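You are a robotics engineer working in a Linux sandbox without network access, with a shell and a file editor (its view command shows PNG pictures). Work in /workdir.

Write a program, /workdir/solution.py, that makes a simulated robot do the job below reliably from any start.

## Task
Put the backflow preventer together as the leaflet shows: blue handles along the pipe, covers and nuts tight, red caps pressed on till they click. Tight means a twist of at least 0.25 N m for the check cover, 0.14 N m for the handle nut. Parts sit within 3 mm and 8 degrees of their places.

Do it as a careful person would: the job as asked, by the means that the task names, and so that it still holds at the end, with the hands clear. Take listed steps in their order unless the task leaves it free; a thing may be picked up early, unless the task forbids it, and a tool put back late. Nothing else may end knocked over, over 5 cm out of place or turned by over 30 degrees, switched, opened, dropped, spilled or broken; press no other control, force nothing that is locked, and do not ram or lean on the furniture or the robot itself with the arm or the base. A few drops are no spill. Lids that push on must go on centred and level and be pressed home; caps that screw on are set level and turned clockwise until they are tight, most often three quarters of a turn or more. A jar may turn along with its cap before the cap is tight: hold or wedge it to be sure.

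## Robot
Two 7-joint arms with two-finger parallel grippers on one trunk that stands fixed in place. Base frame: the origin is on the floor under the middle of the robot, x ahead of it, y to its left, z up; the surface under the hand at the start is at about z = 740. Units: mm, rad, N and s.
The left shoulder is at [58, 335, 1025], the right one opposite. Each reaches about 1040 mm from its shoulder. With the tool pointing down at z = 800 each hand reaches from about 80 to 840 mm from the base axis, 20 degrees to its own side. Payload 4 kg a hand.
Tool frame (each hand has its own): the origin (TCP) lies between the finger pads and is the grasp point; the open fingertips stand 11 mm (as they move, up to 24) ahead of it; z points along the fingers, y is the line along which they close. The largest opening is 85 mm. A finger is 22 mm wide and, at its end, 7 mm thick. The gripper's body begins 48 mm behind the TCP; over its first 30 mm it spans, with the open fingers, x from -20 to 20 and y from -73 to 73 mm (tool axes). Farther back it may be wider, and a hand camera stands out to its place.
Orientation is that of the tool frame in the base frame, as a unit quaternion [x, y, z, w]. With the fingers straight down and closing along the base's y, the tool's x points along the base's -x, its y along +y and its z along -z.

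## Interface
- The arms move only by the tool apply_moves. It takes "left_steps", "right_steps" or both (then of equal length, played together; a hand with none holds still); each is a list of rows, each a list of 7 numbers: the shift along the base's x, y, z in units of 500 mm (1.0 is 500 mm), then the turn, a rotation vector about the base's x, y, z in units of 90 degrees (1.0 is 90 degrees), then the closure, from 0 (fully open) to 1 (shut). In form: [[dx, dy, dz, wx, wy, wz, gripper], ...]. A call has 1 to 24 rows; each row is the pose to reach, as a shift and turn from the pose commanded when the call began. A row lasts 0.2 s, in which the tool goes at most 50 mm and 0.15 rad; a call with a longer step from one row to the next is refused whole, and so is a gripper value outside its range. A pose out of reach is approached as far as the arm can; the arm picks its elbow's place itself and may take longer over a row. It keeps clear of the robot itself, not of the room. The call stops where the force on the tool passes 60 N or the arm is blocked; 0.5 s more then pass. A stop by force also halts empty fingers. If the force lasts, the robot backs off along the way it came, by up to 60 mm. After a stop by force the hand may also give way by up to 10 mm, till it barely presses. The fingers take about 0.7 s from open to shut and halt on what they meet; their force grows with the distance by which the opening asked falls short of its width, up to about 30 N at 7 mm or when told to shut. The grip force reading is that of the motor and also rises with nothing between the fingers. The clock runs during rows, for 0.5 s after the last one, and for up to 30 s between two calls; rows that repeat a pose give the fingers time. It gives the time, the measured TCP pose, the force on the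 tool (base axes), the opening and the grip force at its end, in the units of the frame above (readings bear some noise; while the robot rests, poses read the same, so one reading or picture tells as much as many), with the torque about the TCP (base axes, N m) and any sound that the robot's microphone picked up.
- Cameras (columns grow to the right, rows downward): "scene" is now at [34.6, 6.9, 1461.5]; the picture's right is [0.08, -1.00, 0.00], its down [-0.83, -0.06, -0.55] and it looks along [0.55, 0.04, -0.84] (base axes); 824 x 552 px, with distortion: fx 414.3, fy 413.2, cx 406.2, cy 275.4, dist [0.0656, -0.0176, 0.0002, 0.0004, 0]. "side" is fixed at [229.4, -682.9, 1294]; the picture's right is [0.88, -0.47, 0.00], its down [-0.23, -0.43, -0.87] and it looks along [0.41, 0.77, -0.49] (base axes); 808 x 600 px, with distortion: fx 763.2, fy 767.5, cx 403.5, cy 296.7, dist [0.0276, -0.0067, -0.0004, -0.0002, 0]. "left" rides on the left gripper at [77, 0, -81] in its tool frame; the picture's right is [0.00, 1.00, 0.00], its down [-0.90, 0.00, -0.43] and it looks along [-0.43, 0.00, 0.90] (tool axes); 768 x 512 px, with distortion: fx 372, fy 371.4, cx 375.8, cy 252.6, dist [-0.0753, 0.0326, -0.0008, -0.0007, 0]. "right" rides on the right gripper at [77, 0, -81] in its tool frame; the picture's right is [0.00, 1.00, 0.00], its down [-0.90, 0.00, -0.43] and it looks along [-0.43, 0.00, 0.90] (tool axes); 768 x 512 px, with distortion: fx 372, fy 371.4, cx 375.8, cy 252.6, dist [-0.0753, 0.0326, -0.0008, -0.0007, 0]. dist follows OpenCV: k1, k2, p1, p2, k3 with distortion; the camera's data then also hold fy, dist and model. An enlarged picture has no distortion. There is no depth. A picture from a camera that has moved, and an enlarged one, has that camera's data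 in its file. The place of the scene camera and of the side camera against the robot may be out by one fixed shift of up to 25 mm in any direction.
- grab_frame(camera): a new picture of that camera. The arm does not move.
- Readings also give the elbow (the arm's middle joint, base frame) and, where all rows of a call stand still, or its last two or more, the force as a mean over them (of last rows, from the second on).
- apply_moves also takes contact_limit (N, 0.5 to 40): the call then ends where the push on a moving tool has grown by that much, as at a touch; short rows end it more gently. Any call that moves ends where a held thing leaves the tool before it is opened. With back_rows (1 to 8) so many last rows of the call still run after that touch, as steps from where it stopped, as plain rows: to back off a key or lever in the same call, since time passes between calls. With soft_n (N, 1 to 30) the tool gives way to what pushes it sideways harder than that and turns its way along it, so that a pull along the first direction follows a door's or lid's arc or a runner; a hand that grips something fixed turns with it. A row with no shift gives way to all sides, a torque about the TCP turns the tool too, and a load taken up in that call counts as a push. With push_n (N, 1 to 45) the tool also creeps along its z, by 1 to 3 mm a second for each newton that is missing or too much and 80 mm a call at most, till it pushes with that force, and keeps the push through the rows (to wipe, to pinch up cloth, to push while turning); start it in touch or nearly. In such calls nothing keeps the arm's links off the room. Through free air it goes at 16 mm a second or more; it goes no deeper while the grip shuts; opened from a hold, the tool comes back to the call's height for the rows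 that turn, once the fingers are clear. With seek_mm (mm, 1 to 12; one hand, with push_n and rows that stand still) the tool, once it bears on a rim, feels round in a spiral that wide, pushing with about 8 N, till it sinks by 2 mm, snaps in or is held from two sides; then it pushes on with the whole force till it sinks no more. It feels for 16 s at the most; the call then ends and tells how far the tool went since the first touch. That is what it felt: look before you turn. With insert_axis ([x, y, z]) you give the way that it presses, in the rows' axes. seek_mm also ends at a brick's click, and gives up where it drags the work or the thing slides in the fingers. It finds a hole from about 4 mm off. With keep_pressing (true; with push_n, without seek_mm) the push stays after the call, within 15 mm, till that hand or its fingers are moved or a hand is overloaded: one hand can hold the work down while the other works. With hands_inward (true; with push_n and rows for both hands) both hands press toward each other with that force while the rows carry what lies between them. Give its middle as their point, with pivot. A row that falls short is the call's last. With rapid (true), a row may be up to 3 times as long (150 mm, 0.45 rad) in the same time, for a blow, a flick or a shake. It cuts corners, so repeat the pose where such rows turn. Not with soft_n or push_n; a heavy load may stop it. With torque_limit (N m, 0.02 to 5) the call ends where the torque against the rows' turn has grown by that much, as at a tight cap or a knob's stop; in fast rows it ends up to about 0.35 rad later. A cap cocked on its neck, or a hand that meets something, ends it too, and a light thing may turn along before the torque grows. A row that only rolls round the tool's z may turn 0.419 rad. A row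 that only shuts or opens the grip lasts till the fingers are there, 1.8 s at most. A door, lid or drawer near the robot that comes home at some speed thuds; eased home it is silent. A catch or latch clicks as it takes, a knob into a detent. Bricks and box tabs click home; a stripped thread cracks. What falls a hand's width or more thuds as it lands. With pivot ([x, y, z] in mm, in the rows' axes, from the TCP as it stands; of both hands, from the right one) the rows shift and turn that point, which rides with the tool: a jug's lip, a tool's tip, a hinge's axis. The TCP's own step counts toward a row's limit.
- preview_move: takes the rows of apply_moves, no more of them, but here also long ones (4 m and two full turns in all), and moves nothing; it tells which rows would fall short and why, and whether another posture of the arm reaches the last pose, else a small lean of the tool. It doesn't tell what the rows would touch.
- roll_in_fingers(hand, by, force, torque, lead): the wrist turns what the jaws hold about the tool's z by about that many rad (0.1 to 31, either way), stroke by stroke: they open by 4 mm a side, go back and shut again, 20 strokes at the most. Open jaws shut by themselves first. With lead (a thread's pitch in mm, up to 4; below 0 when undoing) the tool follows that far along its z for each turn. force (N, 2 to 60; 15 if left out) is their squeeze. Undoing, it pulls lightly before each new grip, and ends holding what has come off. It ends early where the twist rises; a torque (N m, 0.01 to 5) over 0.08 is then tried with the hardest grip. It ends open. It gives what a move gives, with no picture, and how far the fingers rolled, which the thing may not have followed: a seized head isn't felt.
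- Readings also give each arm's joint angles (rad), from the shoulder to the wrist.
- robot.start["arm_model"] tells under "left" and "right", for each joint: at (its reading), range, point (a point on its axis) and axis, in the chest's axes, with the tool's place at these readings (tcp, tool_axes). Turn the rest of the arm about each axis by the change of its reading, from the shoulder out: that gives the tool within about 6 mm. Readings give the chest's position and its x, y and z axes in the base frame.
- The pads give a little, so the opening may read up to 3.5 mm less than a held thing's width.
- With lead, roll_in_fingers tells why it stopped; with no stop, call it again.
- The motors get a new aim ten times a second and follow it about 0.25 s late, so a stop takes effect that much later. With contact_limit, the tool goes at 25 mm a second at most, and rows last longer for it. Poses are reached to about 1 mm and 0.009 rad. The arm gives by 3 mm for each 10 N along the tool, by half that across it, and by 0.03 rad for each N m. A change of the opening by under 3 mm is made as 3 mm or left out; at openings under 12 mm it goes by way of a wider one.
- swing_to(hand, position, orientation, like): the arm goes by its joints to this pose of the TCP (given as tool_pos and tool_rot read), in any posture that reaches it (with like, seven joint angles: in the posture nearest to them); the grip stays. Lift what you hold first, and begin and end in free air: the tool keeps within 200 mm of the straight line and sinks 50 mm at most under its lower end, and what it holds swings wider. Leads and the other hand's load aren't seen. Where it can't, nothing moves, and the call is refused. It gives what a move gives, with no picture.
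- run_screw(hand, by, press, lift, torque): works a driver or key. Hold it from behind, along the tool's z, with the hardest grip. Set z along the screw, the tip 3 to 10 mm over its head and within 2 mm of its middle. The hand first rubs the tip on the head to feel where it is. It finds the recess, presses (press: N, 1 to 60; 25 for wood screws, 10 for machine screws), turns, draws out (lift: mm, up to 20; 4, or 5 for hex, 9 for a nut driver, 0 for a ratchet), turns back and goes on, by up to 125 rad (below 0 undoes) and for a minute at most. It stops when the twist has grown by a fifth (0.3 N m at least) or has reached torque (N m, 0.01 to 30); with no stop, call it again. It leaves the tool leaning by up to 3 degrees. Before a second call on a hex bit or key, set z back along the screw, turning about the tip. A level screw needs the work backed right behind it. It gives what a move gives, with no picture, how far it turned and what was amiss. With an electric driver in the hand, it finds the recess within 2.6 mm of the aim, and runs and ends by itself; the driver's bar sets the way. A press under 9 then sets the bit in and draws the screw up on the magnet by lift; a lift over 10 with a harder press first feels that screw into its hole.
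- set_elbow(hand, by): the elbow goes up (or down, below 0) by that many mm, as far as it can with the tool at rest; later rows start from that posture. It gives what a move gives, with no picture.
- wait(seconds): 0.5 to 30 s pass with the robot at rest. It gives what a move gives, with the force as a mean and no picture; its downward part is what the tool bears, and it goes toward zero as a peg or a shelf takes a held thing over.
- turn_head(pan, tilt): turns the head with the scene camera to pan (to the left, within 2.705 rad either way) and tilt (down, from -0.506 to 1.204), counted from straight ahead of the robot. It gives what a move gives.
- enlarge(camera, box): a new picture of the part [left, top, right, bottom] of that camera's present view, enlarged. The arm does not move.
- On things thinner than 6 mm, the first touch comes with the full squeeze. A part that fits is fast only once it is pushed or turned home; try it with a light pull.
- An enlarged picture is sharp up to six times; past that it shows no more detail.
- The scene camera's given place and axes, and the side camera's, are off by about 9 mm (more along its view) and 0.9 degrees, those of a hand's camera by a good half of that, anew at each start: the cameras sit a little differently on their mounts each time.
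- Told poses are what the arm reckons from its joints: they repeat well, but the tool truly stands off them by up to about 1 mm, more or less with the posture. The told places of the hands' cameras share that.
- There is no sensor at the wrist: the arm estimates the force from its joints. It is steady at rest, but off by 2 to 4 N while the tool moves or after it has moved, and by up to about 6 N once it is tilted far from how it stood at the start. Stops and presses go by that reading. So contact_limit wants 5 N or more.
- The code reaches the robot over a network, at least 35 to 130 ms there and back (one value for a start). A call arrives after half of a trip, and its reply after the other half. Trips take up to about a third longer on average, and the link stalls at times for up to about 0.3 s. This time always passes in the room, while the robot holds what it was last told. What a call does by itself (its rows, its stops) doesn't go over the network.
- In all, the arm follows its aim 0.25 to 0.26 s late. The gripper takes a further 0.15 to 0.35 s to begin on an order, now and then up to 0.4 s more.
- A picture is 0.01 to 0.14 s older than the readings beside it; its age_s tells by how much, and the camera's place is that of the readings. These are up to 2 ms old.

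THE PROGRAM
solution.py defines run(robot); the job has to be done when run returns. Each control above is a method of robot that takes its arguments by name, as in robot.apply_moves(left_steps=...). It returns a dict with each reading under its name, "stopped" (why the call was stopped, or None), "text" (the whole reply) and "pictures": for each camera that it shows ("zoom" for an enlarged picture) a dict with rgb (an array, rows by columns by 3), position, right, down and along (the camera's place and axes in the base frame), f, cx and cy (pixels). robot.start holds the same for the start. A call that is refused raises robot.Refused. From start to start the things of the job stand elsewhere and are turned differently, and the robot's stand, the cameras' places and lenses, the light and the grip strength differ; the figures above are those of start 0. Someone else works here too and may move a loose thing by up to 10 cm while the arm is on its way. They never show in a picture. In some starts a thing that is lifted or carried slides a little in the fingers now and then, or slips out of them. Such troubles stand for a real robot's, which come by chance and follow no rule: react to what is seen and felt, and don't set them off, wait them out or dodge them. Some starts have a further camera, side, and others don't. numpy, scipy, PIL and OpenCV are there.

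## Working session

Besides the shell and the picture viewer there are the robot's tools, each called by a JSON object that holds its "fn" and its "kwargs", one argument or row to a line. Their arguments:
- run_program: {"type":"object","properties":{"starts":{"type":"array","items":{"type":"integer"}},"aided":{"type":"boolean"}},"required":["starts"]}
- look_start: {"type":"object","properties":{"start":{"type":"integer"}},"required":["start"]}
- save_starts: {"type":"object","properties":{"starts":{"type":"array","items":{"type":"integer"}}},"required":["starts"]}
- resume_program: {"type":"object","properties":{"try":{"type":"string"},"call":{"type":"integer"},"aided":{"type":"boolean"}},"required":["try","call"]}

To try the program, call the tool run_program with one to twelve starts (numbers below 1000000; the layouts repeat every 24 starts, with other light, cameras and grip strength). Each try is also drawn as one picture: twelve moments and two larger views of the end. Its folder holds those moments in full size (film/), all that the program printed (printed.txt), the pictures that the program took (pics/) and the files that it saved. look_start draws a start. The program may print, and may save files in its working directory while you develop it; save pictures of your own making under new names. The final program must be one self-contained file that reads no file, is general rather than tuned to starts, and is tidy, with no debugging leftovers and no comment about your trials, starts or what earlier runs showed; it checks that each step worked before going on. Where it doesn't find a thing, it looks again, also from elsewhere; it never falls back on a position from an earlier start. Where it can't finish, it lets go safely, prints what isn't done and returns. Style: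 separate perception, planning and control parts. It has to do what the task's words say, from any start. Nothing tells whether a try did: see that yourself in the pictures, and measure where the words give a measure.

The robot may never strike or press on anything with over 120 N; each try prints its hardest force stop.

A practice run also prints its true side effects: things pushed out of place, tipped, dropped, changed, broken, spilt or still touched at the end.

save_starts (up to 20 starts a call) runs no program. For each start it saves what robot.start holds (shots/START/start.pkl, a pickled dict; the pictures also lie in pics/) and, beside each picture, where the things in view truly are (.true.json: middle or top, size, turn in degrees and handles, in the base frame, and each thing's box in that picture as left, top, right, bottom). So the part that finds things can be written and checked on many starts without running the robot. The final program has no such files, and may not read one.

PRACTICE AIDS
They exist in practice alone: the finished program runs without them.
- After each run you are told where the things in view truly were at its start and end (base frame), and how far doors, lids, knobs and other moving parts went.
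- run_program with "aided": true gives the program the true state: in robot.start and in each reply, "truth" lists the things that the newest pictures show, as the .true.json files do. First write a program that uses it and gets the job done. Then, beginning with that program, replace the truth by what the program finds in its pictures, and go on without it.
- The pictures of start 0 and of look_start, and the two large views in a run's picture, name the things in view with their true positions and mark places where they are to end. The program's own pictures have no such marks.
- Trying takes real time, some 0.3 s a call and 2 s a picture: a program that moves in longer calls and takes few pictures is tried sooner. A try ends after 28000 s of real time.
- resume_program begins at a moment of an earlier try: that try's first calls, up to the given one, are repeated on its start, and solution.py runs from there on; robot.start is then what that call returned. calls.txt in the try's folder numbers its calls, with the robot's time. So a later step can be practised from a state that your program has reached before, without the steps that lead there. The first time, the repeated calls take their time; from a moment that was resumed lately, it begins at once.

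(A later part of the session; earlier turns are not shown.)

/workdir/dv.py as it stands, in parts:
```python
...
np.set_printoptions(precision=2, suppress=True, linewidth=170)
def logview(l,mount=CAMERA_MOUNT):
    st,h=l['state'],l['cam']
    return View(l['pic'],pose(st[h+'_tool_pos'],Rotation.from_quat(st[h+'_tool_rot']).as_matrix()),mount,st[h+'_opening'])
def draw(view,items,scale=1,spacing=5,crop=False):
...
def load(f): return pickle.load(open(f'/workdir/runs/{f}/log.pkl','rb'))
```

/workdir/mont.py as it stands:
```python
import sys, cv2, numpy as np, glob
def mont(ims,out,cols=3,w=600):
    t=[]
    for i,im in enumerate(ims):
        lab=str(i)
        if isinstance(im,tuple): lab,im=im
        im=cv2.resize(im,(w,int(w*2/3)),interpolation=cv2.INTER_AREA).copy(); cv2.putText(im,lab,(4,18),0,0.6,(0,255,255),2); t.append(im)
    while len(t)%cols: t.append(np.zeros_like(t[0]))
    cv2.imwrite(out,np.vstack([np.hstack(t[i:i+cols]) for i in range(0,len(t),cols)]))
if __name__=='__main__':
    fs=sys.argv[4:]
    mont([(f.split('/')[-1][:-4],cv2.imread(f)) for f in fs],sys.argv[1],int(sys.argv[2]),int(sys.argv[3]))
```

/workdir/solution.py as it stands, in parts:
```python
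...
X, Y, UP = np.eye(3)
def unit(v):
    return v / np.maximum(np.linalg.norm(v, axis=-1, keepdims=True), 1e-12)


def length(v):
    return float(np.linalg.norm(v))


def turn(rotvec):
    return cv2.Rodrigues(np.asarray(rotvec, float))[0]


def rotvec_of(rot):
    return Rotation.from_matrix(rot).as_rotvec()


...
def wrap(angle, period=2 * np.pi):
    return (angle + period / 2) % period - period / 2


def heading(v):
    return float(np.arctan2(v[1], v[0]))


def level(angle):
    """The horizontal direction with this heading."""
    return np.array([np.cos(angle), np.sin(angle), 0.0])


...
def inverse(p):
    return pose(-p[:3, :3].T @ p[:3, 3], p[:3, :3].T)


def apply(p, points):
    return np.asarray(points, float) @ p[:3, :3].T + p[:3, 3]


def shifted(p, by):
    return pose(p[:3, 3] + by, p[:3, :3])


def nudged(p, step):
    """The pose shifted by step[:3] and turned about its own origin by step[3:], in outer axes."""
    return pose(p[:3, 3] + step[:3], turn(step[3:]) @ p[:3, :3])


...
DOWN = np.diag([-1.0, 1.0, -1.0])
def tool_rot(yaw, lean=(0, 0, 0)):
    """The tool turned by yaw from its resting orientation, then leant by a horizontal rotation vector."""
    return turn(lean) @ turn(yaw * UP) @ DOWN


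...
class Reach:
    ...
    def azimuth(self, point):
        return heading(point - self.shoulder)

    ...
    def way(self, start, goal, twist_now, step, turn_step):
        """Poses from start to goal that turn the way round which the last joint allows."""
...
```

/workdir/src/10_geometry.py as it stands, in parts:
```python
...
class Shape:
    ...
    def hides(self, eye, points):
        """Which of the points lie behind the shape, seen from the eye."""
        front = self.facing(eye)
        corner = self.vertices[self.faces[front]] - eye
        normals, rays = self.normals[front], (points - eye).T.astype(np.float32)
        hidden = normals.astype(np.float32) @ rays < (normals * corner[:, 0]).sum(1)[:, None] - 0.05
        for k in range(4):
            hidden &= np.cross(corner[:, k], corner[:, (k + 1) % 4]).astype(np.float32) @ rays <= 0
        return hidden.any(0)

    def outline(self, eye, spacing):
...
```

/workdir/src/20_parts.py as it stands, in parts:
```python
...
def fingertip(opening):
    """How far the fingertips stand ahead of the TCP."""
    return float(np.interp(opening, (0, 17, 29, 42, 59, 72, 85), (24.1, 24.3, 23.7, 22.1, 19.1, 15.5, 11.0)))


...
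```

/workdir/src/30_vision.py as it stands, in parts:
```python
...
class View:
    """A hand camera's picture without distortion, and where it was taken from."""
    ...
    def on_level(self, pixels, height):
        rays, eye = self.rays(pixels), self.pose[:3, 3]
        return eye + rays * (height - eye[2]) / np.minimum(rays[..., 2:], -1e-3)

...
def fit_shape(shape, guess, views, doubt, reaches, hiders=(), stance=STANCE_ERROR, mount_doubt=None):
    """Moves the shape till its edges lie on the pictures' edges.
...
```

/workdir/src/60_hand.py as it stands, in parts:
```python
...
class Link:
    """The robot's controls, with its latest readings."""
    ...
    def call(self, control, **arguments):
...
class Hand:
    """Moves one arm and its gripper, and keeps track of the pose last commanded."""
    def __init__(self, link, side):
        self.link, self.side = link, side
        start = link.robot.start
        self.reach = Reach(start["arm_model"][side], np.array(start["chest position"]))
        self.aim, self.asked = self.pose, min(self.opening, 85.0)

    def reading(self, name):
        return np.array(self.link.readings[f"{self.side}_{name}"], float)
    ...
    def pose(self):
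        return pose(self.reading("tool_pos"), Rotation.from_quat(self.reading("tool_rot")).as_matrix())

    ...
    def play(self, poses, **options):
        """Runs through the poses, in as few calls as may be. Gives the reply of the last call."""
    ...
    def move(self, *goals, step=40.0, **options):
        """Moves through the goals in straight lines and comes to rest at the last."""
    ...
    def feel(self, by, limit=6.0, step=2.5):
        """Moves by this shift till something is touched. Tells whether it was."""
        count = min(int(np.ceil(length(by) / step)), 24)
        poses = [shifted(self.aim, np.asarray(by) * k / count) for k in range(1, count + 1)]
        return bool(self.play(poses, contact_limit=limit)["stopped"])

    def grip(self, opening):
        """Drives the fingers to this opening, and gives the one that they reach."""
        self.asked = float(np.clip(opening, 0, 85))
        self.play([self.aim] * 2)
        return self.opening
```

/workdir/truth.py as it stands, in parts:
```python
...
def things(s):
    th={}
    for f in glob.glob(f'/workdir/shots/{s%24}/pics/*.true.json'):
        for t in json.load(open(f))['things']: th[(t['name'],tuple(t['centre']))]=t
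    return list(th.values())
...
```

View /workdir/tmp/a.png

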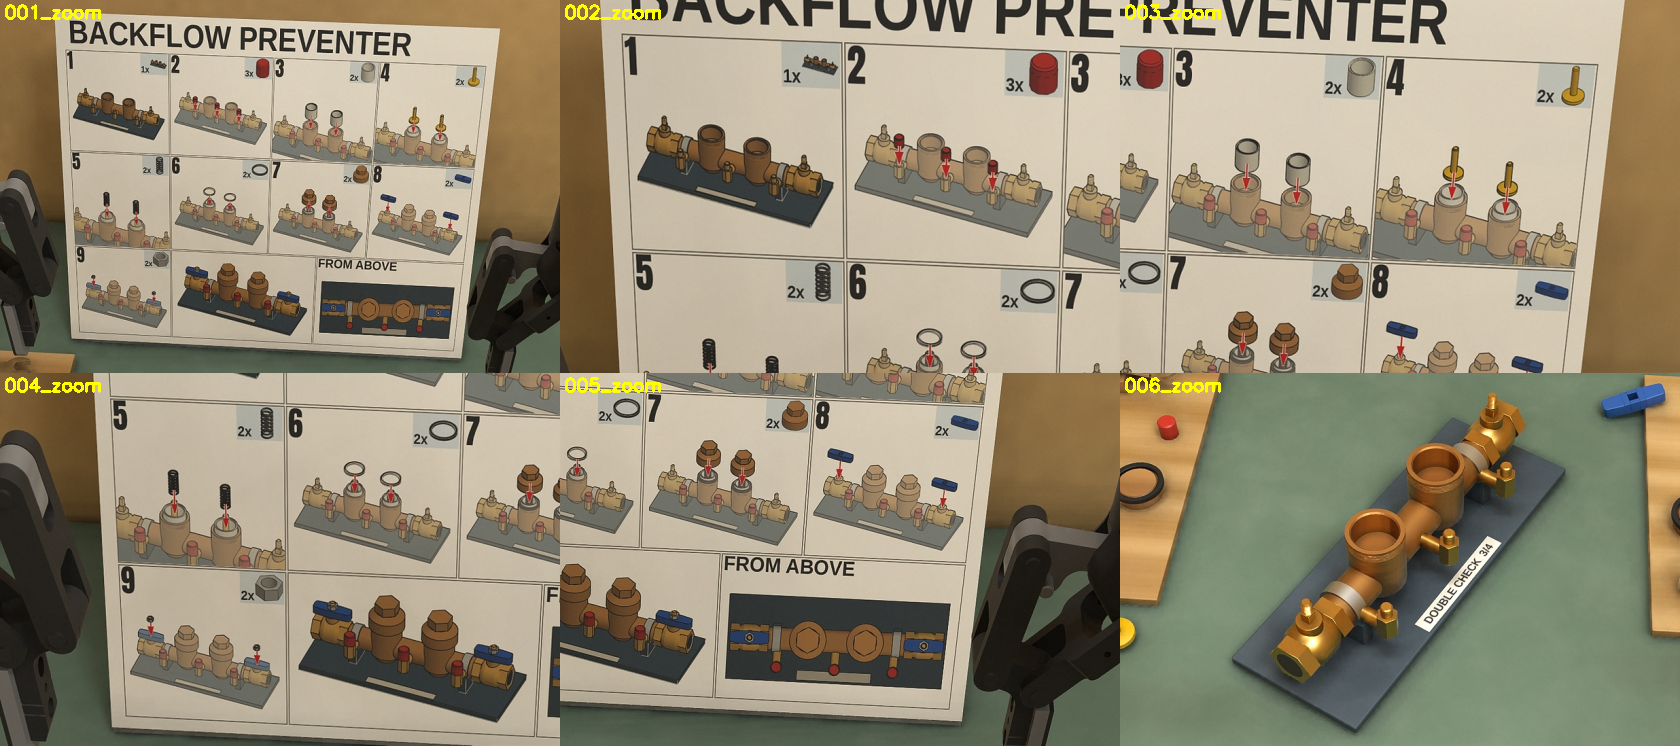

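```bash
cd /workdir && python3 - <<'EOF'
s=open('src/60_hand.py').read()
s=s.replace('''        self.aim, self.asked = self.pose, min(self.opening, 85.0)
''','''        self.aim, self.asked = self.pose, min(self.opening, 85.0)
        self.mount, self.lens = CAMERA_MOUNT, start["pictures"][side]
''')
s+='''
    def use(self, control, **arguments):
        """Calls one of the robot's own routines for this hand."""
        reply = self.link.call(control, hand=self.side, **arguments)
        self.aim, self.asked = self.pose, min(self.opening, 85.0)
        return reply

    def picture(self, box=None):
        """A view through the hand's camera: the whole of it, or this box of pixels enlarged."""
        if box is None:
            picture = self.link.call("grab_frame", camera=self.side)["pictures"][self.side]
        else:
            picture = self.link.call("enlarge", camera=self.side, box=[int(v) for v in box])["pictures"]["zoom"]
        keep(self, picture, box)  #DEV
        return View(picture, self.pose, self.mount, self.opening)

    def close_up(self, point, span):
        """An enlarged view, span mm high, round this point."""
        local = apply(inverse(self.pose @ self.mount), point)
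        size = np.array(np.shape(self.lens["rgb"])[1::-1])
        half = size / size[1] * np.clip(round(span * self.lens["f"] / local[2] / 4) * 2, size[1] // 12, size[1] // 2)
        middle = np.clip(np.round(local[:2] / local[2] * self.lens["f"] + (self.lens["cx"], self.lens["cy"])),
                         half, size - half)
        return self.picture([*(middle - half), *(middle + half)])
'''
open('src/60_hand.py','w').write(s)
EOF
cat > src/00_dev.py <<'EOF'
import time, pickle, json, sys
LOG=[]; TAG=['']
def say(*a): print(*a,file=open('say.txt','a'))
def trace(link,control,arguments,reply):
    link.n=getattr(link,'n',0)+1
    r=link.readings
    if control in ('grab_frame','enlarge'): return
    hs=[h for h in ('left','right') if h+'_steps' in arguments or arguments.get('hand')==h]
    extra=[l[:330] for l in reply['text'].split('\n') if not l.startswith(('left_','right_','chest','head pan','time')) and 'joints allow' not in l]
    opt=' '.join('%s=%s'%(k[:7],len(v) if k.endswith('steps') else (np.round(v,2).tolist() if not isinstance(v,str) else v)) for k,v in arguments.items())
    say('  .%d'%link.n,r['time'],control[:5].replace('apply',''),opt,*['%s F%s T%s o%s/%s q%s'%(r[h+'_tool_pos'],r[h+'_wrist_force'],r[h+'_torque'][2],r[h+'_opening'],r[h+'_finger_force'],[round(r[h+'_joint angles'][k],1) for k in (2,5,6)]) for h in hs or (['left','right'] if control=='wait' else [])],*extra)
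def keep(hand,pic,box):
    pic={k:v for k,v in pic.items() if k!='truth'}; pic['rgb']=cv2.imencode('.jpg',np.asarray(pic['rgb'])[...,::-1],[1,97,cv2.IMWRITE_JPEG_SAMPLING_FACTOR,cv2.IMWRITE_JPEG_SAMPLING_FACTOR_444])[1]
    h=hand.side
    LOG.append(dict(n=hand.link.n,tag=TAG[0],cam=h,box=box,pic=pic,mount=hand.mount,state={k:v for k,v in hand.link.readings.items() if k.startswith(h)}))
def save(): pickle.dump(LOG,open('log.pkl','wb'))
EOF
python3 - <<'EOF'
s=open('/workdir/dv.py').read()
s=s.replace('''def logview(l,mount=CAMERA_MOUNT):
    st,h=l['state'],l['cam']
    return View(l['pic'],''','''def logview(l,mount=None):
    st,h=l['state'],l['cam']; pic=dict(l['pic'])
    if mount is None: mount=l.get('mount',CAMERA_MOUNT)
    if pic['rgb'].ndim<3: pic['rgb']=np.ascontiguousarray(cv2.imdecode(pic['rgb'],1)[...,::-1])
    return View(pic,''')
open('/workdir/dv.py','w').write(s)
EOF
cat > e6.py <<'EOF'
np.set_printoptions(precision=2, suppress=True, linewidth=160)
def station(target,yaw,dist,elev=64.5,up=0.1):
    R=turn(yaw*UP)@turn(-Y*np.radians(elev-64.5))@DOWN
    M=R@CAMERA_MOUNT[:3,:3]
    return pose(np.array(target,float)-M@unit(np.array([0,-up,1.]))*dist-R@CAMERA_MOUNT[:3,3],R)
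def go(H,goal,z=900):
    a=H.aim; top=max(z,a[2,3],goal[2,3]) if length((a[:3,3]-goal[:3,3])[:2])>60 else max(a[2,3],goal[2,3])
    H.move(shifted(a,(max(min(top,z),a[2,3])-a[2,3])*UP),shifted(goal,(max(min(top,z),goal[2,3])-goal[2,3])*UP),goal)
def mid(H,p): return H.reach.azimuth(np.array(p))+np.pi
def park(H): go(H,pose([330,430 if H.side=='left' else -430,1000],tool_rot(np.pi)))
SPEC={'cap':(CAP,16.8,4,66,55,16),'seat':(SEAT,36,23,83,61.1,31),'poppet':(POPPET,9,33,87,61,46.4),'spring':(SPRING,15.5,22,107.5,71.5,33),'gasket':(GASKET,45.3,.3,92,83,3.5),'cover':(COVER,31.6,27,100,75,38.3),'handle':(HANDLE,17.8,2,89,67.8,11),'nut':(NUT,13.1,1.2,89,79,6.5)}
def begin(robot):
    link=Link(robot); L=Hand(link,'left'); R=Hand(link,'right')
    th=[t for t in STARTS[round(robot.start['left_tool_pos'][0])]]
    for H,ys in ((R,(-330,-60)),(L,(480,210))):
        TAG[0]='survey'
        for x,y in ((420,ys[0]),(620,ys[0]),(620,ys[1]),(420,ys[1])):
            H.move(pose([x,y,1030],tool_rot(0))); H.picture(); H.picture([0,30,384,286]); H.picture([384,30,768,286])
        park(H)
    b=[t for t in th if t['name'].startswith('back')][0]
    B=pose([*b['centre'][:2],740],turn(np.radians(b['yaw'])*UP))
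    H=L; TAG[0]='body'
    go(H,station(apply(B,[0,0,50]),0,250)); B=fit_shape(BODY,B,[H.picture()],[5,5,3,.003,.003,.03],[5,2,1,.5]).pose; say('body',B[:3,3])
    yaw=heading(B[:3,0])+np.pi/2; yaw+=np.pi*round((mid(H,B[:3,3])-yaw)/np.pi)
    H.asked=72; go(H,pose(apply(B,[0,0,125]),tool_rot(yaw))); H.feel(-40*UP,8,4); H.grip(58)
    D=pose([490,-20,740],turn(0.4*UP)@B[:3,:3]); goal=D@inverse(B)@H.aim
    for p in H.reach.way(H.aim,goal,H.twist,40,1): H.move(p,step=6)
    H.grip(72); H.move(shifted(H.aim,70*UP)); H.grip(85); park(H)
    H=R; TAG[0]='calib'; V=[]
    for dy,el in ((-2.3,64.5),(-1.2,50),(0,75),(1.2,50),(2.3,64.5)):
        go(H,station(apply(D,[0,0,60]),mid(H,D[:3,3])+dy,200,el)); V+=[H.picture(),H.close_up(apply(D,[0,0,60]),130)]
    r=fit_shape(BODY,D,V[::2],[15,15,2,.003,.003,.1],[20,14,9,5,3,2],mount_doubt=[4,4,4,.01,.01,.01])
    r=fit_shape(BODY,r.pose,V,[5,5,2,.002,.002,.1],[4,2,1,.6,.4],mount_doubt=[4,4,4,.01,.01,.01])
    say('calib',r.pose[:3,3],np.degrees(rotvec_of(r.pose[:3,:3]@D[:3,:3].T)),r.match,r.mount_error[:3],np.degrees(r.mount_error[3:]))
    H.mount=CAMERA_MOUNT@nudged(np.eye(4),r.mount_error)
    return link,H,r.pose,th
def pick(H,th,name,G=None):
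    kind,w,zt,entry,final,h=SPEC[name]; TAG[0]=name; say('=====',name)
    if G is None:
        t=[t for t in th if t['name'].endswith(name) and t['centre'][1]<50][0]
        G=pose(np.array(t['centre'])-h/2*UP,turn(np.radians(t['yaw'])*UP))
    c=apply(G,[0,0,h/2]); m=mid(H,c); V=[]; H.asked=85
    for dy in (1.7,3.0):
        go(H,station(c,m+dy,190)); V.append(H.close_up(c,75))
    r=fit_shape(kind.shape,G,V,[2,2,2,.01,.01,.03],[2.5,1.5,.8,.4]); say('fit',r.pose[:3,3],r.pose[:3,3]-G[:3,3],r.match); G=pose(r.pose[:3,3],turn(heading(r.pose[:3,0])*UP))
    y0=heading(G[:3,0]); op=w+14
    cands=[y0+np.pi*k for k in (0,1)] if name=='handle' else [y0+np.pi/6+k*np.pi/3 for k in range(6)] if name in('cover','nut') else [m+k*np.pi/6 for k in range(12)]
    def clear(y):
        return min(min(length((c+s*(op/2+7)*level(y+np.pi/2)-t['centre'])[:2])-t['size'][0]/2 for s in (1,-1)) for t in th if length(np.array(t['centre'])-c)>8 and t['size'][0]<100)
    yaw=max(cands,key=lambda y:min(clear(y),30)-3*abs(abs(wrap(y-m))-2))
    g=pose(G[:3,3]+(zt+fingertip(w))*UP,tool_rot(yaw))
    H.asked=op; go(H,shifted(g,(h-zt+12)*UP)); H.move(g,step=6); H.close_up(c,75)
    H.grip(w-{'gasket':1.5,'spring':3}.get(name,8)); H.close_up(c,75)
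    H.move(shifted(H.aim,25*UP),step=6); 
    return inverse(g)@G
def hover(H,B,name,spot,held,gap=6):
    kind,w,zt,entry,final,h=SPEC[name]
    P=apply(B,[*spot,entry+gap]); m=mid(H,P)
    yaw=heading(B[:3,0])+np.pi/2*(name!='handle'); yaw+=np.pi*round((m+.8-yaw)/np.pi)
    go(H,pose(P-tool_rot(yaw)@held[:3,3],tool_rot(yaw)),930)
    for k in range(2):
        T=H.pose; z=H.close_up(apply(T@held,[0,0,0]),90); wide=H.picture()
        z0=View.__new__(View); z0.__dict__.update(z.__dict__); z0.tool=np.eye(4)
        r=fit_shape(kind.shape,held,[z0],[1.5,.5,.7,.01,.03,.02],[2,1,.6,.3],stance=0)
        say('held',r.pose[:3,3]-held[:3,3],np.degrees(rotvec_of(r.pose[:3,:3]@held[:3,:3].T)),r.match)
        rb=fit_shape(BODY,B,[wide,z],[2,2,1,.002,.002,.01],[2,1,.6,.4],hiders=[(kind.shape,T@r.pose)],stance=0)
        say('body',rb.pose[:3,3]-B[:3,3],rb.match)
        d=apply(rb.pose,[*spot,0])-apply(T@r.pose,[0,0,0]); d[2]=0; say('correct',d)
        LOG[-1]['fits']=LOG[-2]['fits']=[(name,T@r.pose),('body',rb.pose)]
        H.move(shifted(H.aim,d))
    return r.pose,rb.pose
def height(H,B,held): return apply(inverse(B)@H.pose@held,[0,0,0])
def leave(H,B,name,spot):
    H.grip(SPEC[name][1]+10); H.move(shifted(H.aim,30*UP),step=8); H.grip(85); H.close_up(apply(B,[*spot,80]),90)
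def press(H,B,spot,top,op,force):
    H.asked=op; go(H,pose(apply(B,[*spot,top+fingertip(op)+12]),H.aim[:3,:3])); H.feel(-25*UP,5)
    say('touch',apply(inverse(B),H.pose[:3,3])-fingertip(op)*UP)
    for f in force:
        H.play([H.aim]*6,push_n=f); say('pushed',f,apply(inverse(B),H.pose[:3,3])-fingertip(op)*UP)
    H.move(shifted(H.aim,40*UP)); H.grip(85); H.close_up(apply(B,[*spot,80]),90)
def run(robot):
  try:
    link,H,B,th=begin(robot)
    near=lambda spots:min(spots,key=lambda s:length(apply(B,[*s,0])-H.reach.shoulder))
    nut=[t for t in th if t['name'].endswith('nut') and t['centre'][1]<50][0]['centre']
    for name,spot in [('cap',near(COCKS))]+[(n,near(CHAMBERS)) for n in ('seat','poppet','spring','gasket','cover')]+[(n,near(STEMS)) for n in ('handle','nut')]:
      try:
        G=None
        if name=='cap':
            p=np.array(nut)+[-30,30,0]; go(H,station(p,0,260)); v=H.picture(); f=v.rgb.astype(int)
            n,lab,st,ce=cv2.connectedComponentsWithStats(((f[...,0]>2.3*f[...,1])&(f[...,0]>90)).astype(np.uint8))
            ps=[v.on_level(c,757) for c,s in zip(ce[1:],st[1:]) if 200<s[4]<1500]; say('caps',ps)
            G=pose(min(ps,key=lambda q:q[0])-8*UP)
        held=pick(H,th,name,G); held,B=hover(H,B,name,spot,held)
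        kind,w,zt,entry,final,h=SPEC[name]
        H.feel(-(entry+6-final+2)*UP,6,2); say('got',height(H,B,held)-[*spot,0]); H.close_up(apply(B,[*spot,80]),90)
        if name in('cover','nut'):
            H.play([H.aim]*5,push_n=6); say('got',height(H,B,held)-[*spot,0])
            for k in range(3):
                rep=H.use('roll_in_fingers',by=12.0,force=25,torque=0.4 if name=='cover' else 0.2,lead=1.5 if name=='cover' else 1.25)
                say('got',height(H,B,held)-[*spot,0]); H.close_up(apply(B,[*spot,80]),90)
        elif name!='spring':
            H.play([H.aim]*5,push_n=10); say('got',height(H,B,held)-[*spot,0])
        leave(H,B,name,spot)
        if name=='cap': press(H,B,spot,82,0,[10,20,30,45])
        if name=='seat': press(H,B,spot,100,26,[10,30])
      except Setback as e: say('SETBACK',e); H.grip(min(H.opening+10,85)); H.move(shifted(H.aim,60*UP))
    park(H)
  finally: save()
EOF
cat > mk.sh <<'EOF'
#!/bin/bash
cat src/[0-9]*.py "$@" > solution.py; python3 -m py_compile solution.py
EOF
chmod +x mk.sh
python3 - <<'EOF'
import pickle,truth
d={round(pickle.load(open(f'shots/{s}/start.pkl','rb'))['left_tool_pos'][0]):[{k:t[k] for k in('name','centre','yaw','size')} for t in truth.things(s)] for s in (3,9,18,23)}
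print(d.keys()); open('tmp/starts.py','w').write('STARTS=%r\n'%d)
EOF
./mk.sh tmp/starts.py e6.py
```

```text
dict_keys([510, 467, 412, 470])
```

{"fn": "run_program", "kwargs": {
  "starts": [9,18,23]
}}

```text
start 9: the program crashed; ended at 84 s after 51 calls; force stops 0; side effects: bp body is still touched; picture: runs/009_start9/film.png
truly, at the start (base frame, mm): backflow preventer middle [675.0, 13.0, 785.0], turned 173.0 degrees; check seat middle [541.0, 361.0, 761.0], turned 108.0 degrees; check poppet middle [570.0, 251.0, 772.0], turned -101.0 degrees; check spring middle [452.0, 334.0, 756.0], turned -172.0 degrees; cover gasket middle [675.0, 279.0, 761.0], turned -85.0 degrees; tee handle middle [646.0, 486.0, 753.0], turned 77.0 degrees; check seat middle [596.0, -165.0, 765.0], turned 0.0 degrees; check poppet middle [595.0, -270.0, 776.0], turned -90.0 degrees; check spring middle [460.0, -305.0, 756.0], turned -5.0 degrees; cover gasket middle [665.0, -200.0, 761.0], turned -90.0 degrees; tee handle middle [665.0, -350.0, 755.0], turned -90.0 degrees; check cover middle [662.0, 384.0, 768.0], turned 71.0 degrees; handle nut middle [726.0, 435.0, 760.0], turned -85.0 degrees; test cock cap middle [781.0, 253.0, 757.0], turned 171.0 degrees; check cover middle [665.0, -275.0, 769.0], turned -90.0 degrees; handle nut middle [730.0, -350.0, 761.0], turned -90.0 degrees
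truly, at the end (base frame, mm): backflow preventer middle [507.0, -13.0, 785.0], turned -170.0 degrees; check seat middle [541.0, 361.0, 761.0], turned 108.0 degrees; check poppet middle [570.0, 251.0, 772.0], turned -101.0 degrees; check spring middle [452.0, 334.0, 756.0], turned -172.0 degrees; cover gasket middle [675.0, 279.0, 761.0], turned -85.0 degrees; tee handle middle [646.0, 486.0, 753.0], turned 77.0 degrees; check seat middle [596.0, -165.0, 765.0], turned 0.0 degrees; check poppet middle [595.0, -270.0, 776.0], turned -90.0 degrees; check spring middle [460.0, -305.0, 756.0], turned -5.0 degrees; cover gasket middle [665.0, -200.0, 761.0], turned -90.0 degrees; tee handle middle [665.0, -350.0, 755.0], turned -90.0 degrees; check cover middle [662.0, 384.0, 768.0], turned 71.0 degrees; handle nut middle [726.0, 435.0, 760.0], turned -85.0 degrees; test cock cap middle [781.0, 253.0, 757.0], turned 171.0 degrees; check cover middle [665.0, -275.0, 769.0], turned -90.0 degrees; handle nut middle [730.0, -350.0, 761.0], turned -90.0 degrees
Traceback (most recent call last):
  File "solution.py", line 671, in run
    link,H,B,th=begin(robot)
                ~~~~~^^^^^^^
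  File "solution.py", line 615, in begin
    for p in H.reach.way(H.aim,goal,H.twist,40,1): H.move(p,step=6)
                                                   ~~~~~~^^^^^^^^^^
  File "solution.py", line 549, in move
    raise Setback(reply["stopped"] or "a pose was out of reach")
<run_path>.Setback: stopped in row 9 (left hand): the arm was blocked (hand on something outside); the commanded pose is now the measured one

start 18: the program crashed; ended at 79 s after 48 calls; force stops 0; side effects: bp body is still touched; picture: runs/009_start18/film.png
truly, at the start (base frame, mm): backflow preventer middle [558.0, 93.0, 785.0], turned -168.0 degrees; check seat middle [493.0, 468.0, 761.0], turned -89.0 degrees; check poppet middle [460.0, 410.0, 763.0], turned -5.0 degrees; check spring middle [391.0, 295.0, 756.0], turned -50.0 degrees; cover gasket middle [616.0, 271.0, 761.0], turned -91.0 degrees; tee handle middle [742.0, 495.0, 745.0], turned 152.0 degrees; check seat middle [526.0, -204.0, 765.0], turned 82.0 degrees; check poppet middle [545.0, -270.0, 776.0], turned -90.0 degrees; check spring middle [487.0, -267.0, 756.0], turned -133.0 degrees; cover gasket middle [615.0, -200.0, 761.0], turned -90.0 degrees; tee handle middle [615.0, -350.0, 755.0], turned -90.0 degrees; check cover middle [619.0, 479.0, 767.0], turned 123.0 degrees; handle nut middle [682.0, 420.0, 760.0], turned -90.0 degrees; test cock cap middle [716.0, 300.0, 757.0], turned 33.0 degrees; check cover middle [615.0, -275.0, 769.0], turned -90.0 degrees; handle nut middle [680.0, -350.0, 761.0], turned -90.0 degrees
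truly, at the end (base frame, mm): backflow preventer middle [534.0, 53.0, 785.0], turned -162.0 degrees; check seat middle [493.0, 468.0, 761.0], turned -89.0 degrees; check poppet middle [460.0, 410.0, 763.0], turned -5.0 degrees; check spring middle [391.0, 295.0, 756.0], turned -50.0 degrees; cover gasket middle [616.0, 271.0, 761.0], turned -91.0 degrees; tee handle middle [742.0, 495.0, 745.0], turned 152.0 degrees; check seat middle [526.0, -204.0, 765.0], turned 82.0 degrees; check poppet middle [545.0, -270.0, 776.0], turned -90.0 degrees; check spring middle [487.0, -267.0, 756.0], turned -133.0 degrees; cover gasket middle [615.0, -200.0, 761.0], turned -90.0 degrees; tee handle middle [615.0, -350.0, 755.0], turned -90.0 degrees; check cover middle [619.0, 479.0, 767.0], turned 123.0 degrees; handle nut middle [682.0, 420.0, 760.0], turned -90.0 degrees; test cock cap middle [716.0, 300.0, 757.0], turned 33.0 degrees; check cover middle [615.0, -275.0, 769.0], turned -90.0 degrees; handle nut middle [680.0, -350.0, 761.0], turned -90.0 degrees
Traceback (most recent call last):
  File "solution.py", line 671, in run
    link,H,B,th=begin(robot)
                ~~~~~^^^^^^^
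  File "solution.py", line 615, in begin
    for p in H.reach.way(H.aim,goal,H.twist,40,1): H.move(p,step=6)
                                                   ~~~~~~^^^^^^^^^^
  File "solution.py", line 549, in move
    raise Setback(reply["stopped"] or "a pose was out of reach")
<run_path>.Setback: stopped in row 9 (left hand): the held thing left the tool; the commanded pose is now the measured one

start 23: the program crashed; ended at 80 s after 48 calls; force stops 0; side effects: bp body is still touched; picture: runs/009_start23/film.png
truly, at the start (base frame, mm): backflow preventer middle [609.0, 132.0, 785.0], turned -145.0 degrees; check seat middle [506.0, 376.0, 764.0], turned 125.0 degrees; check poppet middle [473.0, 549.0, 763.0], turned -10.0 degrees; check spring middle [578.0, 557.0, 765.0], turned 148.0 degrees; cover gasket middle [615.0, 380.0, 761.0], turned -90.0 degrees; tee handle middle [663.0, 386.0, 754.0], turned -91.0 degrees; check seat middle [546.0, -70.0, 765.0], turned -10.0 degrees; check poppet middle [545.0, -170.0, 776.0], turned -90.0 degrees; check spring middle [575.0, -271.0, 766.0], turned 142.0 degrees; cover gasket middle [615.0, -100.0, 761.0], turned -90.0 degrees; tee handle middle [615.0, -250.0, 755.0], turned -90.0 degrees; check cover middle [613.0, 490.0, 768.0], turned 30.0 degrees; handle nut middle [680.0, 530.0, 760.0], turned -90.0 degrees; test cock cap middle [711.0, 406.0, 757.0], turned 174.0 degrees; check cover middle [615.0, -175.0, 769.0], turned -90.0 degrees; handle nut middle [680.0, -250.0, 761.0], turned -90.0 degrees
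truly, at the end (base frame, mm): backflow preventer middle [574.0, 92.0, 785.0], turned -141.0 degrees; check seat middle [506.0, 376.0, 764.0], turned 125.0 degrees; check poppet middle [473.0, 549.0, 763.0], turned -10.0 degrees; check spring middle [578.0, 557.0, 765.0], turned 148.0 degrees; cover gasket middle [615.0, 380.0, 761.0], turned -90.0 degrees; tee handle middle [663.0, 386.0, 754.0], turned -91.0 degrees; check seat middle [546.0, -70.0, 765.0], turned -10.0 degrees; check poppet middle [545.0, -170.0, 776.0], turned -90.0 degrees; check spring middle [575.0, -271.0, 766.0], turned 142.0 degrees; cover gasket middle [615.0, -100.0, 761.0], turned -90.0 degrees; tee handle middle [615.0, -250.0, 755.0], turned -90.0 degrees; check cover middle [613.0, 490.0, 768.0], turned 30.0 degrees; handle nut middle [680.0, 530.0, 760.0], turned -90.0 degrees; test cock cap middle [711.0, 406.0, 757.0], turned 174.0 degrees; check cover middle [615.0, -175.0, 769.0], turned -90.0 degrees; handle nut middle [680.0, -250.0, 761.0], turned -90.0 degrees
Traceback (most recent call last):
  File "solution.py", line 671, in run
    link,H,B,th=begin(robot)
                ~~~~~^^^^^^^
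  File "solution.py", line 615, in begin
    for p in H.reach.way(H.aim,goal,H.twist,40,1): H.move(p,step=6)
                                                   ~~~~~~^^^^^^^^^^
  File "solution.py", line 549, in move
    raise Setback(reply["stopped"] or "a pose was out of reach")
<run_path>.Setback: stopped in row 10 (left hand): the held thing left the tool; the commanded pose is now the measured one
```

```bash
cd /workdir && for s in 9 18 23; do echo == $s; grep -A12 '^body' runs/009_start$s/say.txt | cut -c1-200; done
```

```text
== 9
body [671.84  12.7  739.77]
  .44 66.5  left_st=16 [671.0, 12.0, 864.9] F[1.1, 1.3, 1.6] T-0.04 o72.5/0.0 q[-1.1, 1.6, 0.9]
  .45 69.0  contact=8 left_st=10 [671.6, 13.0, 824.7] F[2.5, 0.9, 1.0] T0.1 o72.5/0.0 q[-1.1, 1.5, 0.9]
  .46 70.5  left_st=2 [672.8, 13.3, 825.7] F[4.7, 1.4, 0.6] T0.19 o58.8/1.5 q[-1.1, 1.5, 0.9]
  .47 73.4  left_st=9 [649.3, 12.9, 826.8] F[23.4, 2.4, 0.2] T-0.47 o63.2/14.9 q[-1.1, 1.4, 0.7]
  .48 75.8  left_st=9 [615.2, 11.4, 826.8] F[29.5, 9.7, 4.1] T-0.52 o63.2/15.7 q[-1.1, 1.4, 0.5]
  .49 78.4  left_st=10 [578.8, 3.2, 826.4] F[27.0, 12.3, -0.5] T-1.68 o63.2/15.9 q[-1.1, 1.3, 0.3]
  .50 81.0  left_st=10 [541.0, -7.9, 825.8] F[28.0, 11.8, -3.0] T-1.2 o63.2/15.7 q[-1.1, 1.3, 0.2]
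  .51 83.9  left_st=9 [504.3, -16.2, 824.7] F[-2.0, 3.2, 0.5] T-0.38 o59.6/6.2 q[-1.1, 1.3, 0.0] stops so far: 1 stopped in row 9 (left hand): the arm was blocked (hand on something outside); the comm
== 18
body [561.99  91.25 728.16]
  .44 69.2  left_st=20 [561.5, 91.4, 852.9] F[-0.1, -0.6, -0.7] T0.19 o72.4/0.0 q[-0.6, 1.1, 0.6]
  .45 71.8  contact=8 left_st=10 [562.4, 91.3, 816.8] F[-1.0, 0.5, 5.2] T0.19 o72.8/1.1 q[-0.6, 1.0, 0.5]
  .46 73.8  left_st=2 [559.1, 91.9, 821.2] F[-2.0, 1.6, 2.6] T-0.07 o56.0/4.0 q[-0.6, 1.0, 0.5] stopped in row 2 (left hand): the held thing left the tool; the commanded pose is now the measured one
  .47 76.1  left_st=8 [551.2, 81.5, 820.9] F[10.2, 21.5, 2.5] T-0.16 o61.6/16.7 q[-0.6, 1.0, 0.4]
  .48 79.2  left_st=9 [532.2, 48.8, 824.1] F[2.7, 1.8, 2.6] T-0.68 o60.1/14.3 q[-0.5, 1.0, 0.3] stopped in row 9 (left hand): the held thing left the tool; the commanded pose is now the measured one
== 23
body [609.94 133.97 730.93]
  .44 69.1  left_st=23 [610.9, 134.7, 855.9] F[0.3, 0.6, -0.6] T0.08 o72.3/0.0 q[-0.9, 1.3, 0.2]
  .45 71.7  contact=8 left_st=10 [610.8, 134.8, 816.5] F[0.2, 1.9, 2.3] T0.06 o72.3/0.2 q[-0.9, 1.2, 0.1]
  .46 73.6  left_st=2 [609.0, 131.7, 820.8] F[-4.3, 0.3, 5.1] T-0.07 o55.2/5.7 q[-0.9, 1.2, 0.1]
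  .47 76.5  left_st=9 [601.7, 121.9, 819.9] F[21.7, 19.4, 2.4] T-0.41 o61.5/24.6 q[-0.8, 1.2, 0.0]
  .48 80.5  left_st=10 [573.4, 88.5, 820.9] F[0.6, 4.1, 2.9] T-0.91 o59.7/13.3 q[-0.8, 1.1, -0.1] stopped in row 10 (left hand): the held thing left the tool; the commanded pose is now the measured on
```

```bash
cd /workdir && python3 - <<'EOF'
s=open('e6.py').read()
s=s.replace("[5,5,3,.003,.003,.03],[5,2,1,.5]).pose","[5,5,.1,.001,.001,.03],[8,5,2,1,.5],mount_doubt=[3,3,8,.006,.006,.006]).pose")
s=s.replace("H.feel(-40*UP,8,4); H.grip(58)","H.feel(-42*UP,8,4); H.grip(0)")
s=s.replace("    for p in H.reach.way(H.aim,goal,H.twist,40,1): H.move(p,step=6)\n","""    for k in range(4):
        try: H.move(goal,step=8); break
        except Setback: pass
""")
s=s.replace("mount_doubt=[4,4,4,.01,.01,.01]","mount_doubt=[4,4,8,.01,.01,.01]")
s=s.replace("""    r=fit_shape(BODY,r.pose,V,[5,5,2,.002,.002,.1]""","""    for v in V: v.mount=CAMERA_MOUNT@nudged(np.eye(4),r.mount_error)
    r=fit_shape(BODY,r.pose,V,[5,5,2,.002,.002,.1]""")
s=s.replace("""    H.mount=CAMERA_MOUNT@nudged(np.eye(4),r.mount_error)
""","""    H.mount=V[0].mount@nudged(np.eye(4),r.mount_error); say('mount',(inverse(CAMERA_MOUNT)@H.mount)[:3,3],np.degrees(rotvec_of((inverse(CAMERA_MOUNT)@H.mount)[:3,:3])))
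""")
open('e6.py','w').write(s)
EOF
./mk.sh tmp/starts.py e6.py
```

```text
(no output)
```

{"fn": "run_program", "kwargs": {
  "starts": [9,18,23]
}}

```text
start 9: the program ran to its end; ended at 445 s after 270 calls; force stops 0; side effects: none; picture: runs/010_start9/film.png
truly, at the start (base frame, mm): backflow preventer middle [675.0, 13.0, 785.0], turned 173.0 degrees; check seat middle [541.0, 361.0, 761.0], turned 108.0 degrees; check poppet middle [570.0, 251.0, 772.0], turned -101.0 degrees; check spring middle [452.0, 334.0, 756.0], turned -172.0 degrees; cover gasket middle [675.0, 279.0, 761.0], turned -85.0 degrees; tee handle middle [646.0, 486.0, 753.0], turned 77.0 degrees; check seat middle [596.0, -165.0, 765.0], turned 0.0 degrees; check poppet middle [595.0, -270.0, 776.0], turned -90.0 degrees; check spring middle [460.0, -305.0, 756.0], turned -5.0 degrees; cover gasket middle [665.0, -200.0, 761.0], turned -90.0 degrees; tee handle middle [665.0, -350.0, 755.0], turned -90.0 degrees; check cover middle [662.0, 384.0, 768.0], turned 71.0 degrees; handle nut middle [726.0, 435.0, 760.0], turned -85.0 degrees; test cock cap middle [781.0, 253.0, 757.0], turned 171.0 degrees; check cover middle [665.0, -275.0, 769.0], turned -90.0 degrees; handle nut middle [730.0, -350.0, 761.0], turned -90.0 degrees
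truly, at the end (base frame, mm): backflow preventer middle [546.0, 5.0, 785.0], turned -167.0 degrees; check seat middle [541.0, 361.0, 761.0], turned 108.0 degrees; check poppet middle [570.0, 251.0, 772.0], turned -101.0 degrees; check spring middle [452.0, 334.0, 756.0], turned -172.0 degrees; cover gasket middle [675.0, 279.0, 761.0], turned -85.0 degrees; tee handle middle [646.0, 486.0, 753.0], turned 77.0 degrees; check seat middle [869.0, -119.0, 758.0], turned 0.0 degrees; check poppet middle [527.0, -192.0, 750.0], turned 97.0 degrees; check spring middle [437.0, -204.0, 747.0], turned 83.0 degrees; cover gasket middle [665.0, -199.0, 761.0], turned -90.0 degrees; tee handle middle [364.0, -48.0, 745.0], turned 171.0 degrees; check cover middle [662.0, 384.0, 768.0], turned 71.0 degrees; handle nut middle [726.0, 435.0, 760.0], turned -85.0 degrees; test cock cap middle [781.0, 253.0, 757.0], turned 171.0 degrees; check cover middle [505.0, -157.0, 763.0], turned -5.0 degrees; handle nut middle [365.0, 25.0, 747.0], turned -98.0 degrees

start 18: the program ran to its end; ended at 595 s after 281 calls; force stops 0; side effects: none; picture: runs/010_start18/film.png
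truly, at the start (base frame, mm): backflow preventer middle [558.0, 93.0, 785.0], turned -168.0 degrees; check seat middle [493.0, 468.0, 761.0], turned -89.0 degrees; check poppet middle [460.0, 410.0, 763.0], turned -5.0 degrees; check spring middle [391.0, 295.0, 756.0], turned -50.0 degrees; cover gasket middle [616.0, 271.0, 761.0], turned -91.0 degrees; tee handle middle [742.0, 495.0, 745.0], turned 152.0 degrees; check seat middle [526.0, -204.0, 765.0], turned 82.0 degrees; check poppet middle [545.0, -270.0, 776.0], turned -90.0 degrees; check spring middle [487.0, -267.0, 756.0], turned -133.0 degrees; cover gasket middle [615.0, -200.0, 761.0], turned -90.0 degrees; tee handle middle [615.0, -350.0, 755.0], turned -90.0 degrees; check cover middle [619.0, 479.0, 767.0], turned 123.0 degrees; handle nut middle [682.0, 420.0, 760.0], turned -90.0 degrees; test cock cap middle [716.0, 300.0, 757.0], turned 33.0 degrees; check cover middle [615.0, -275.0, 769.0], turned -90.0 degrees; handle nut middle [680.0, -350.0, 761.0], turned -90.0 degrees
truly, at the end (base frame, mm): backflow preventer middle [502.0, 1.0, 785.0], turned -148.0 degrees; check seat middle [493.0, 468.0, 761.0], turned -89.0 degrees; check poppet middle [460.0, 410.0, 763.0], turned -5.0 degrees; check spring middle [391.0, 295.0, 756.0], turned -50.0 degrees; cover gasket middle [616.0, 271.0, 761.0], turned -91.0 degrees; tee handle middle [742.0, 495.0, 745.0], turned 152.0 degrees; check seat middle [470.0, -21.0, 832.0], turned 72.0 degrees; check poppet middle [445.0, -142.0, 750.0], turned -168.0 degrees; check spring middle [317.0, 7.0, 747.0], turned -139.0 degrees; cover gasket middle [615.0, -200.0, 761.0], turned -90.0 degrees; tee handle middle [348.0, -135.0, 745.0],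 turned -64.0 degrees; check cover middle [619.0, 479.0, 767.0], turned 123.0 degrees; handle nut middle [682.0, 420.0, 760.0], turned -90.0 degrees; test cock cap middle [716.0, 300.0, 757.0], turned 33.0 degrees; check cover middle [467.0, -28.0, 851.0], turned -18.0 degrees; handle nut middle [464.0, -76.0, 753.0], turned 0.0 degrees

start 23: the program ran to its end; ended at 452 s after 287 calls; force stops 0; side effects: none; picture: runs/010_start23/film.png
truly, at the start (base frame, mm): backflow preventer middle [609.0, 132.0, 785.0], turned -145.0 degrees; check seat middle [506.0, 376.0, 764.0], turned 125.0 degrees; check poppet middle [473.0, 549.0, 763.0], turned -10.0 degrees; check spring middle [578.0, 557.0, 765.0], turned 148.0 degrees; cover gasket middle [615.0, 380.0, 761.0], turned -90.0 degrees; tee handle middle [663.0, 386.0, 754.0], turned -91.0 degrees; check seat middle [546.0, -70.0, 765.0], turned -10.0 degrees; check poppet middle [545.0, -170.0, 776.0], turned -90.0 degrees; check spring middle [575.0, -271.0, 766.0], turned 142.0 degrees; cover gasket middle [615.0, -100.0, 761.0], turned -90.0 degrees; tee handle middle [615.0, -250.0, 755.0], turned -90.0 degrees; check cover middle [613.0, 490.0, 768.0], turned 30.0 degrees; handle nut middle [680.0, 530.0, 760.0], turned -90.0 degrees; test cock cap middle [711.0, 406.0, 757.0], turned 174.0 degrees; check cover middle [615.0, -175.0, 769.0], turned -90.0 degrees; handle nut middle [680.0, -250.0, 761.0], turned -90.0 degrees
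truly, at the end (base frame, mm): backflow preventer middle [524.0, 10.0, 785.0], turned -125.0 degrees; check seat middle [506.0, 376.0, 764.0], turned 125.0 degrees; check poppet middle [473.0, 549.0, 763.0], turned -10.0 degrees; check spring middle [578.0, 557.0, 765.0], turned 148.0 degrees; cover gasket middle [615.0, 380.0, 761.0], turned -90.0 degrees; tee handle middle [663.0, 386.0, 754.0], turned -91.0 degrees; check seat middle [549.0, -92.0, 755.0], turned -7.0 degrees; check poppet middle [558.0, -245.0, 776.0], turned -72.0 degrees; check spring middle [596.0, -310.0, 766.0], turned 155.0 degrees; cover gasket middle [602.0, -154.0, 761.0], turned -71.0 degrees; tee handle middle [651.0, -298.0, 755.0], turned -74.0 degrees; check cover middle [613.0, 490.0, 768.0], turned 30.0 degrees; handle nut middle [680.0, 530.0, 760.0], turned -90.0 degrees; test cock cap middle [711.0, 406.0, 757.0], turned 174.0 degrees; check cover middle [618.0, -210.0, 769.0], turned -78.0 degrees; handle nut middle [712.0, -277.0, 761.0], turned -72.0 degrees
```

```bash
cd /workdir; for s in 9 18 23; do echo == $s; grep -A9 -m1 '^body' runs/010_start$s/say.txt | cut -c1-230; grep -E '^(calib|mount)' runs/010_start$s/say.txt; done
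```

```text
== 9
body [672.28  12.23 740.  ]
  .44 66.6  left_st=16 [672.0, 12.1, 864.3] F[1.1, 0.2, 0.6] T0.07 o72.5/0.0 q[-1.1, 1.6, 0.9]
  .45 69.4  contact=8 left_st=11 [672.4, 12.4, 822.9] F[1.4, 1.3, 1.0] T0.15 o72.5/0.0 q[-1.1, 1.5, 0.9]
  .46 71.3  left_st=2 [675.4, 13.1, 824.0] F[6.5, -0.5, 0.0] T-0.35 o54.4/26.9 q[-1.1, 1.5, 0.9]
  .47 75.0  left_st=24 [614.3, 21.6, 826.2] F[-2.5, 1.9, 1.9] T-0.85 o56.1/27.8 q[-1.1, 1.4, 0.4] stops so far: 1 stopped in row 16 (left hand): the arm was blocked; the commanded pose is now the measured one
  .48 78.4  left_st=19 [577.9, 16.8, 828.5] F[-4.5, 2.6, 1.6] T-0.95 o56.5/27.3 q[-1.1, 1.3, 0.1] stops so far: 2 stopped in row 14 (left hand): the arm was blocked; the commanded pose is now the measured one
  .49 81.5  left_st=14 [550.5, 6.4, 831.3] F[-1.1, 4.4, 4.9] T-1.24 o56.1/23.3 q[-1.1, 1.3, -0.0] stops so far: 3 stopped in row 13 (left hand): the arm was blocked; the commanded pose is now the measured one
  .50 84.8  left_st=11 [543.9, 4.2, 832.1] F[2.2, 3.1, 0.5] T-0.83 o55.6/26.8 q[-1.2, 1.3, -0.0] stops so far: 4 stopped in row 11 (left hand): the arm was blocked; the commanded pose is now the measured one
  .51 86.2  left_st=2 [543.2, 2.0, 832.2] F[0.3, 0.2, -2.0] T0.14 o72.5/0.0 q[-1.2, 1.3, -0.1] stops so far: 4
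  .52 87.6  left_st=4 [542.8, 2.7, 902.3] F[-0.4, 0.4, -0.3] T-0.09 o72.5/0.1 q[-1.2, 1.4, 0.0] stops so far: 4
calib [492.88  -8.09 738.56] [ 1.02  0.14 -0.6 ] 0.1368448275621269 [-2.2  -0.68  3.42] [ 0.13  0.74 -0.88]
mount [-2.24  3.76 -7.48] [ 1.14  0.77 -1.62]
== 18
body [556.25  91.44 740.  ]
  .44 69.2  left_st=19 [556.1, 91.3, 865.0] F[-0.1, -0.5, -1.1] T0.09 o72.4/0.0 q[-0.6, 1.1, 0.6]
  .45 72.0  contact=8 left_st=11 [556.0, 90.9, 822.8] F[0.6, -0.9, 0.3] T0.18 o72.4/0.1 q[-0.6, 1.0, 0.5]
  .46 74.1  left_st=2 [558.2, 92.7, 823.7] F[4.2, 1.1, 2.6] T-0.05 o54.3/28.5 q[-0.6, 1.0, 0.5]
  .47 78.5  left_st=19 [529.7, 31.7, 825.3] F[1.7, 1.7, 2.7] T-0.99 o57.2/16.9 q[-0.5, 1.0, 0.1] stops so far: 1 stopped in row 19 (left hand): the arm was blocked; the commanded pose is now the measured one
  .48 81.3  left_st=11 [513.0, 7.0, 821.5] F[21.8, 27.5, 2.1] T-1.45 o63.2/28.6 q[-0.5, 1.0, -0.0] stops so far: 1
  .49 82.9  left_st=2 [502.7, -4.0, 820.8] F[15.7, 19.7, 0.5] T-0.8 o72.0/11.8 q[-0.5, 1.0, -0.0] stops so far: 1
  .50 84.9  left_st=4 [489.5, -21.0, 891.8] F[0.3, -0.1, -1.1] T0.03 o72.4/0.1 q[-0.5, 1.1, -0.0] stops so far: 1
  .51 86.3  left_st=2 [489.5, -21.0, 891.8] F[0.2, -0.1, -1.2] T0.05 o85.2/0.2 q[-0.5, 1.1, -0.0] stops so far: 1
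  .52 90.4  left_st=17 [324.7, 423.6, 998.6] F[0.1, -3.3, 0.1] T0.08 o85.2/0.1 q[-0.2, 1.1, 0.3] stops so far: 1
calib [490.03  -6.71 738.48] [ 0.38 -0.16 -4.51] 0.23434549768665333 [ 2.65 -0.59  2.03] [-0.14 -0.67  0.12]
mount [ 0.53 -1.67  3.32] [-0.14  0.11  1.48]
== 23
body [608.04 134.84 740.  ]
  .44 69.3  left_st=22 [607.3, 135.0, 864.9] F[0.3, -0.6, 0.0] T0.02 o72.3/0.0 q[-0.9, 1.3, 0.1]
  .45 72.1  contact=8 left_st=11 [608.1, 135.1, 823.0] F[-0.3, 1.1, 0.7] T0.23 o72.3/0.1 q[-0.9, 1.2, 0.1]
  .46 74.2  left_st=2 [608.4, 132.0, 824.2] F[2.3, -2.6, 0.7] T0.52 o54.3/31.1 q[-0.9, 1.2, 0.1]
  .47 77.8  left_st=24 [583.6, 98.4, 825.1] F[1.0, 1.4, 3.2] T-1.47 o56.1/31.1 q[-0.8, 1.2, -0.2] stops so far: 1 stopped in row 16 (left hand): the arm was blocked; the commanded pose is now the measured one
  .48 81.5  left_st=21 [559.6, 61.8, 827.1] F[-3.3, 3.5, 4.1] T-1.15 o57.9/30.2 q[-0.8, 1.2, -0.4] stops so far: 2 stopped in row 16 (left hand): the arm was blocked; the commanded pose is now the measured one
  .49 85.2  left_st=16 [539.5, 30.1, 826.9] F[-2.1, 4.4, 2.2] T-1.46 o57.9/14.9 q[-0.8, 1.2, -0.6] stops so far: 3 stopped in row 16 (left hand): the arm was blocked; the commanded pose is now the measured one
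  .50 88.5  left_st=11 [522.3, 8.5, 823.8] F[-1.4, 4.2, 2.8] T-0.99 o55.2/24.2 q[-0.8, 1.1, -0.6] stops so far: 4 stopped in row 11 (left hand): the arm was blocked; the commanded pose is now the measured one
  .51 90.3  left_st=2 [522.2, 8.7, 823.9] F[1.3, 0.5, 0.3] T0.09 o72.0/0.1 q[-0.8, 1.1, -0.6] stops so far: 4
  .52 91.7  left_st=4 [523.9, 6.8, 894.4] F[0.3, -0.1, -0.7] T-0.06 o72.0/0.0 q[-0.9, 1.3, -0.6] stops so far: 4
calib [498.68 -26.01 739.89] [-0.86 -0.5  -3.37] 0.17432313232051322 [ 1.39 -0.65  3.3 ] [ 0.02 -0.36  0.85]
mount [ 4.31 -1.29  2.74] [-0.37 -0.85  0.99]
```

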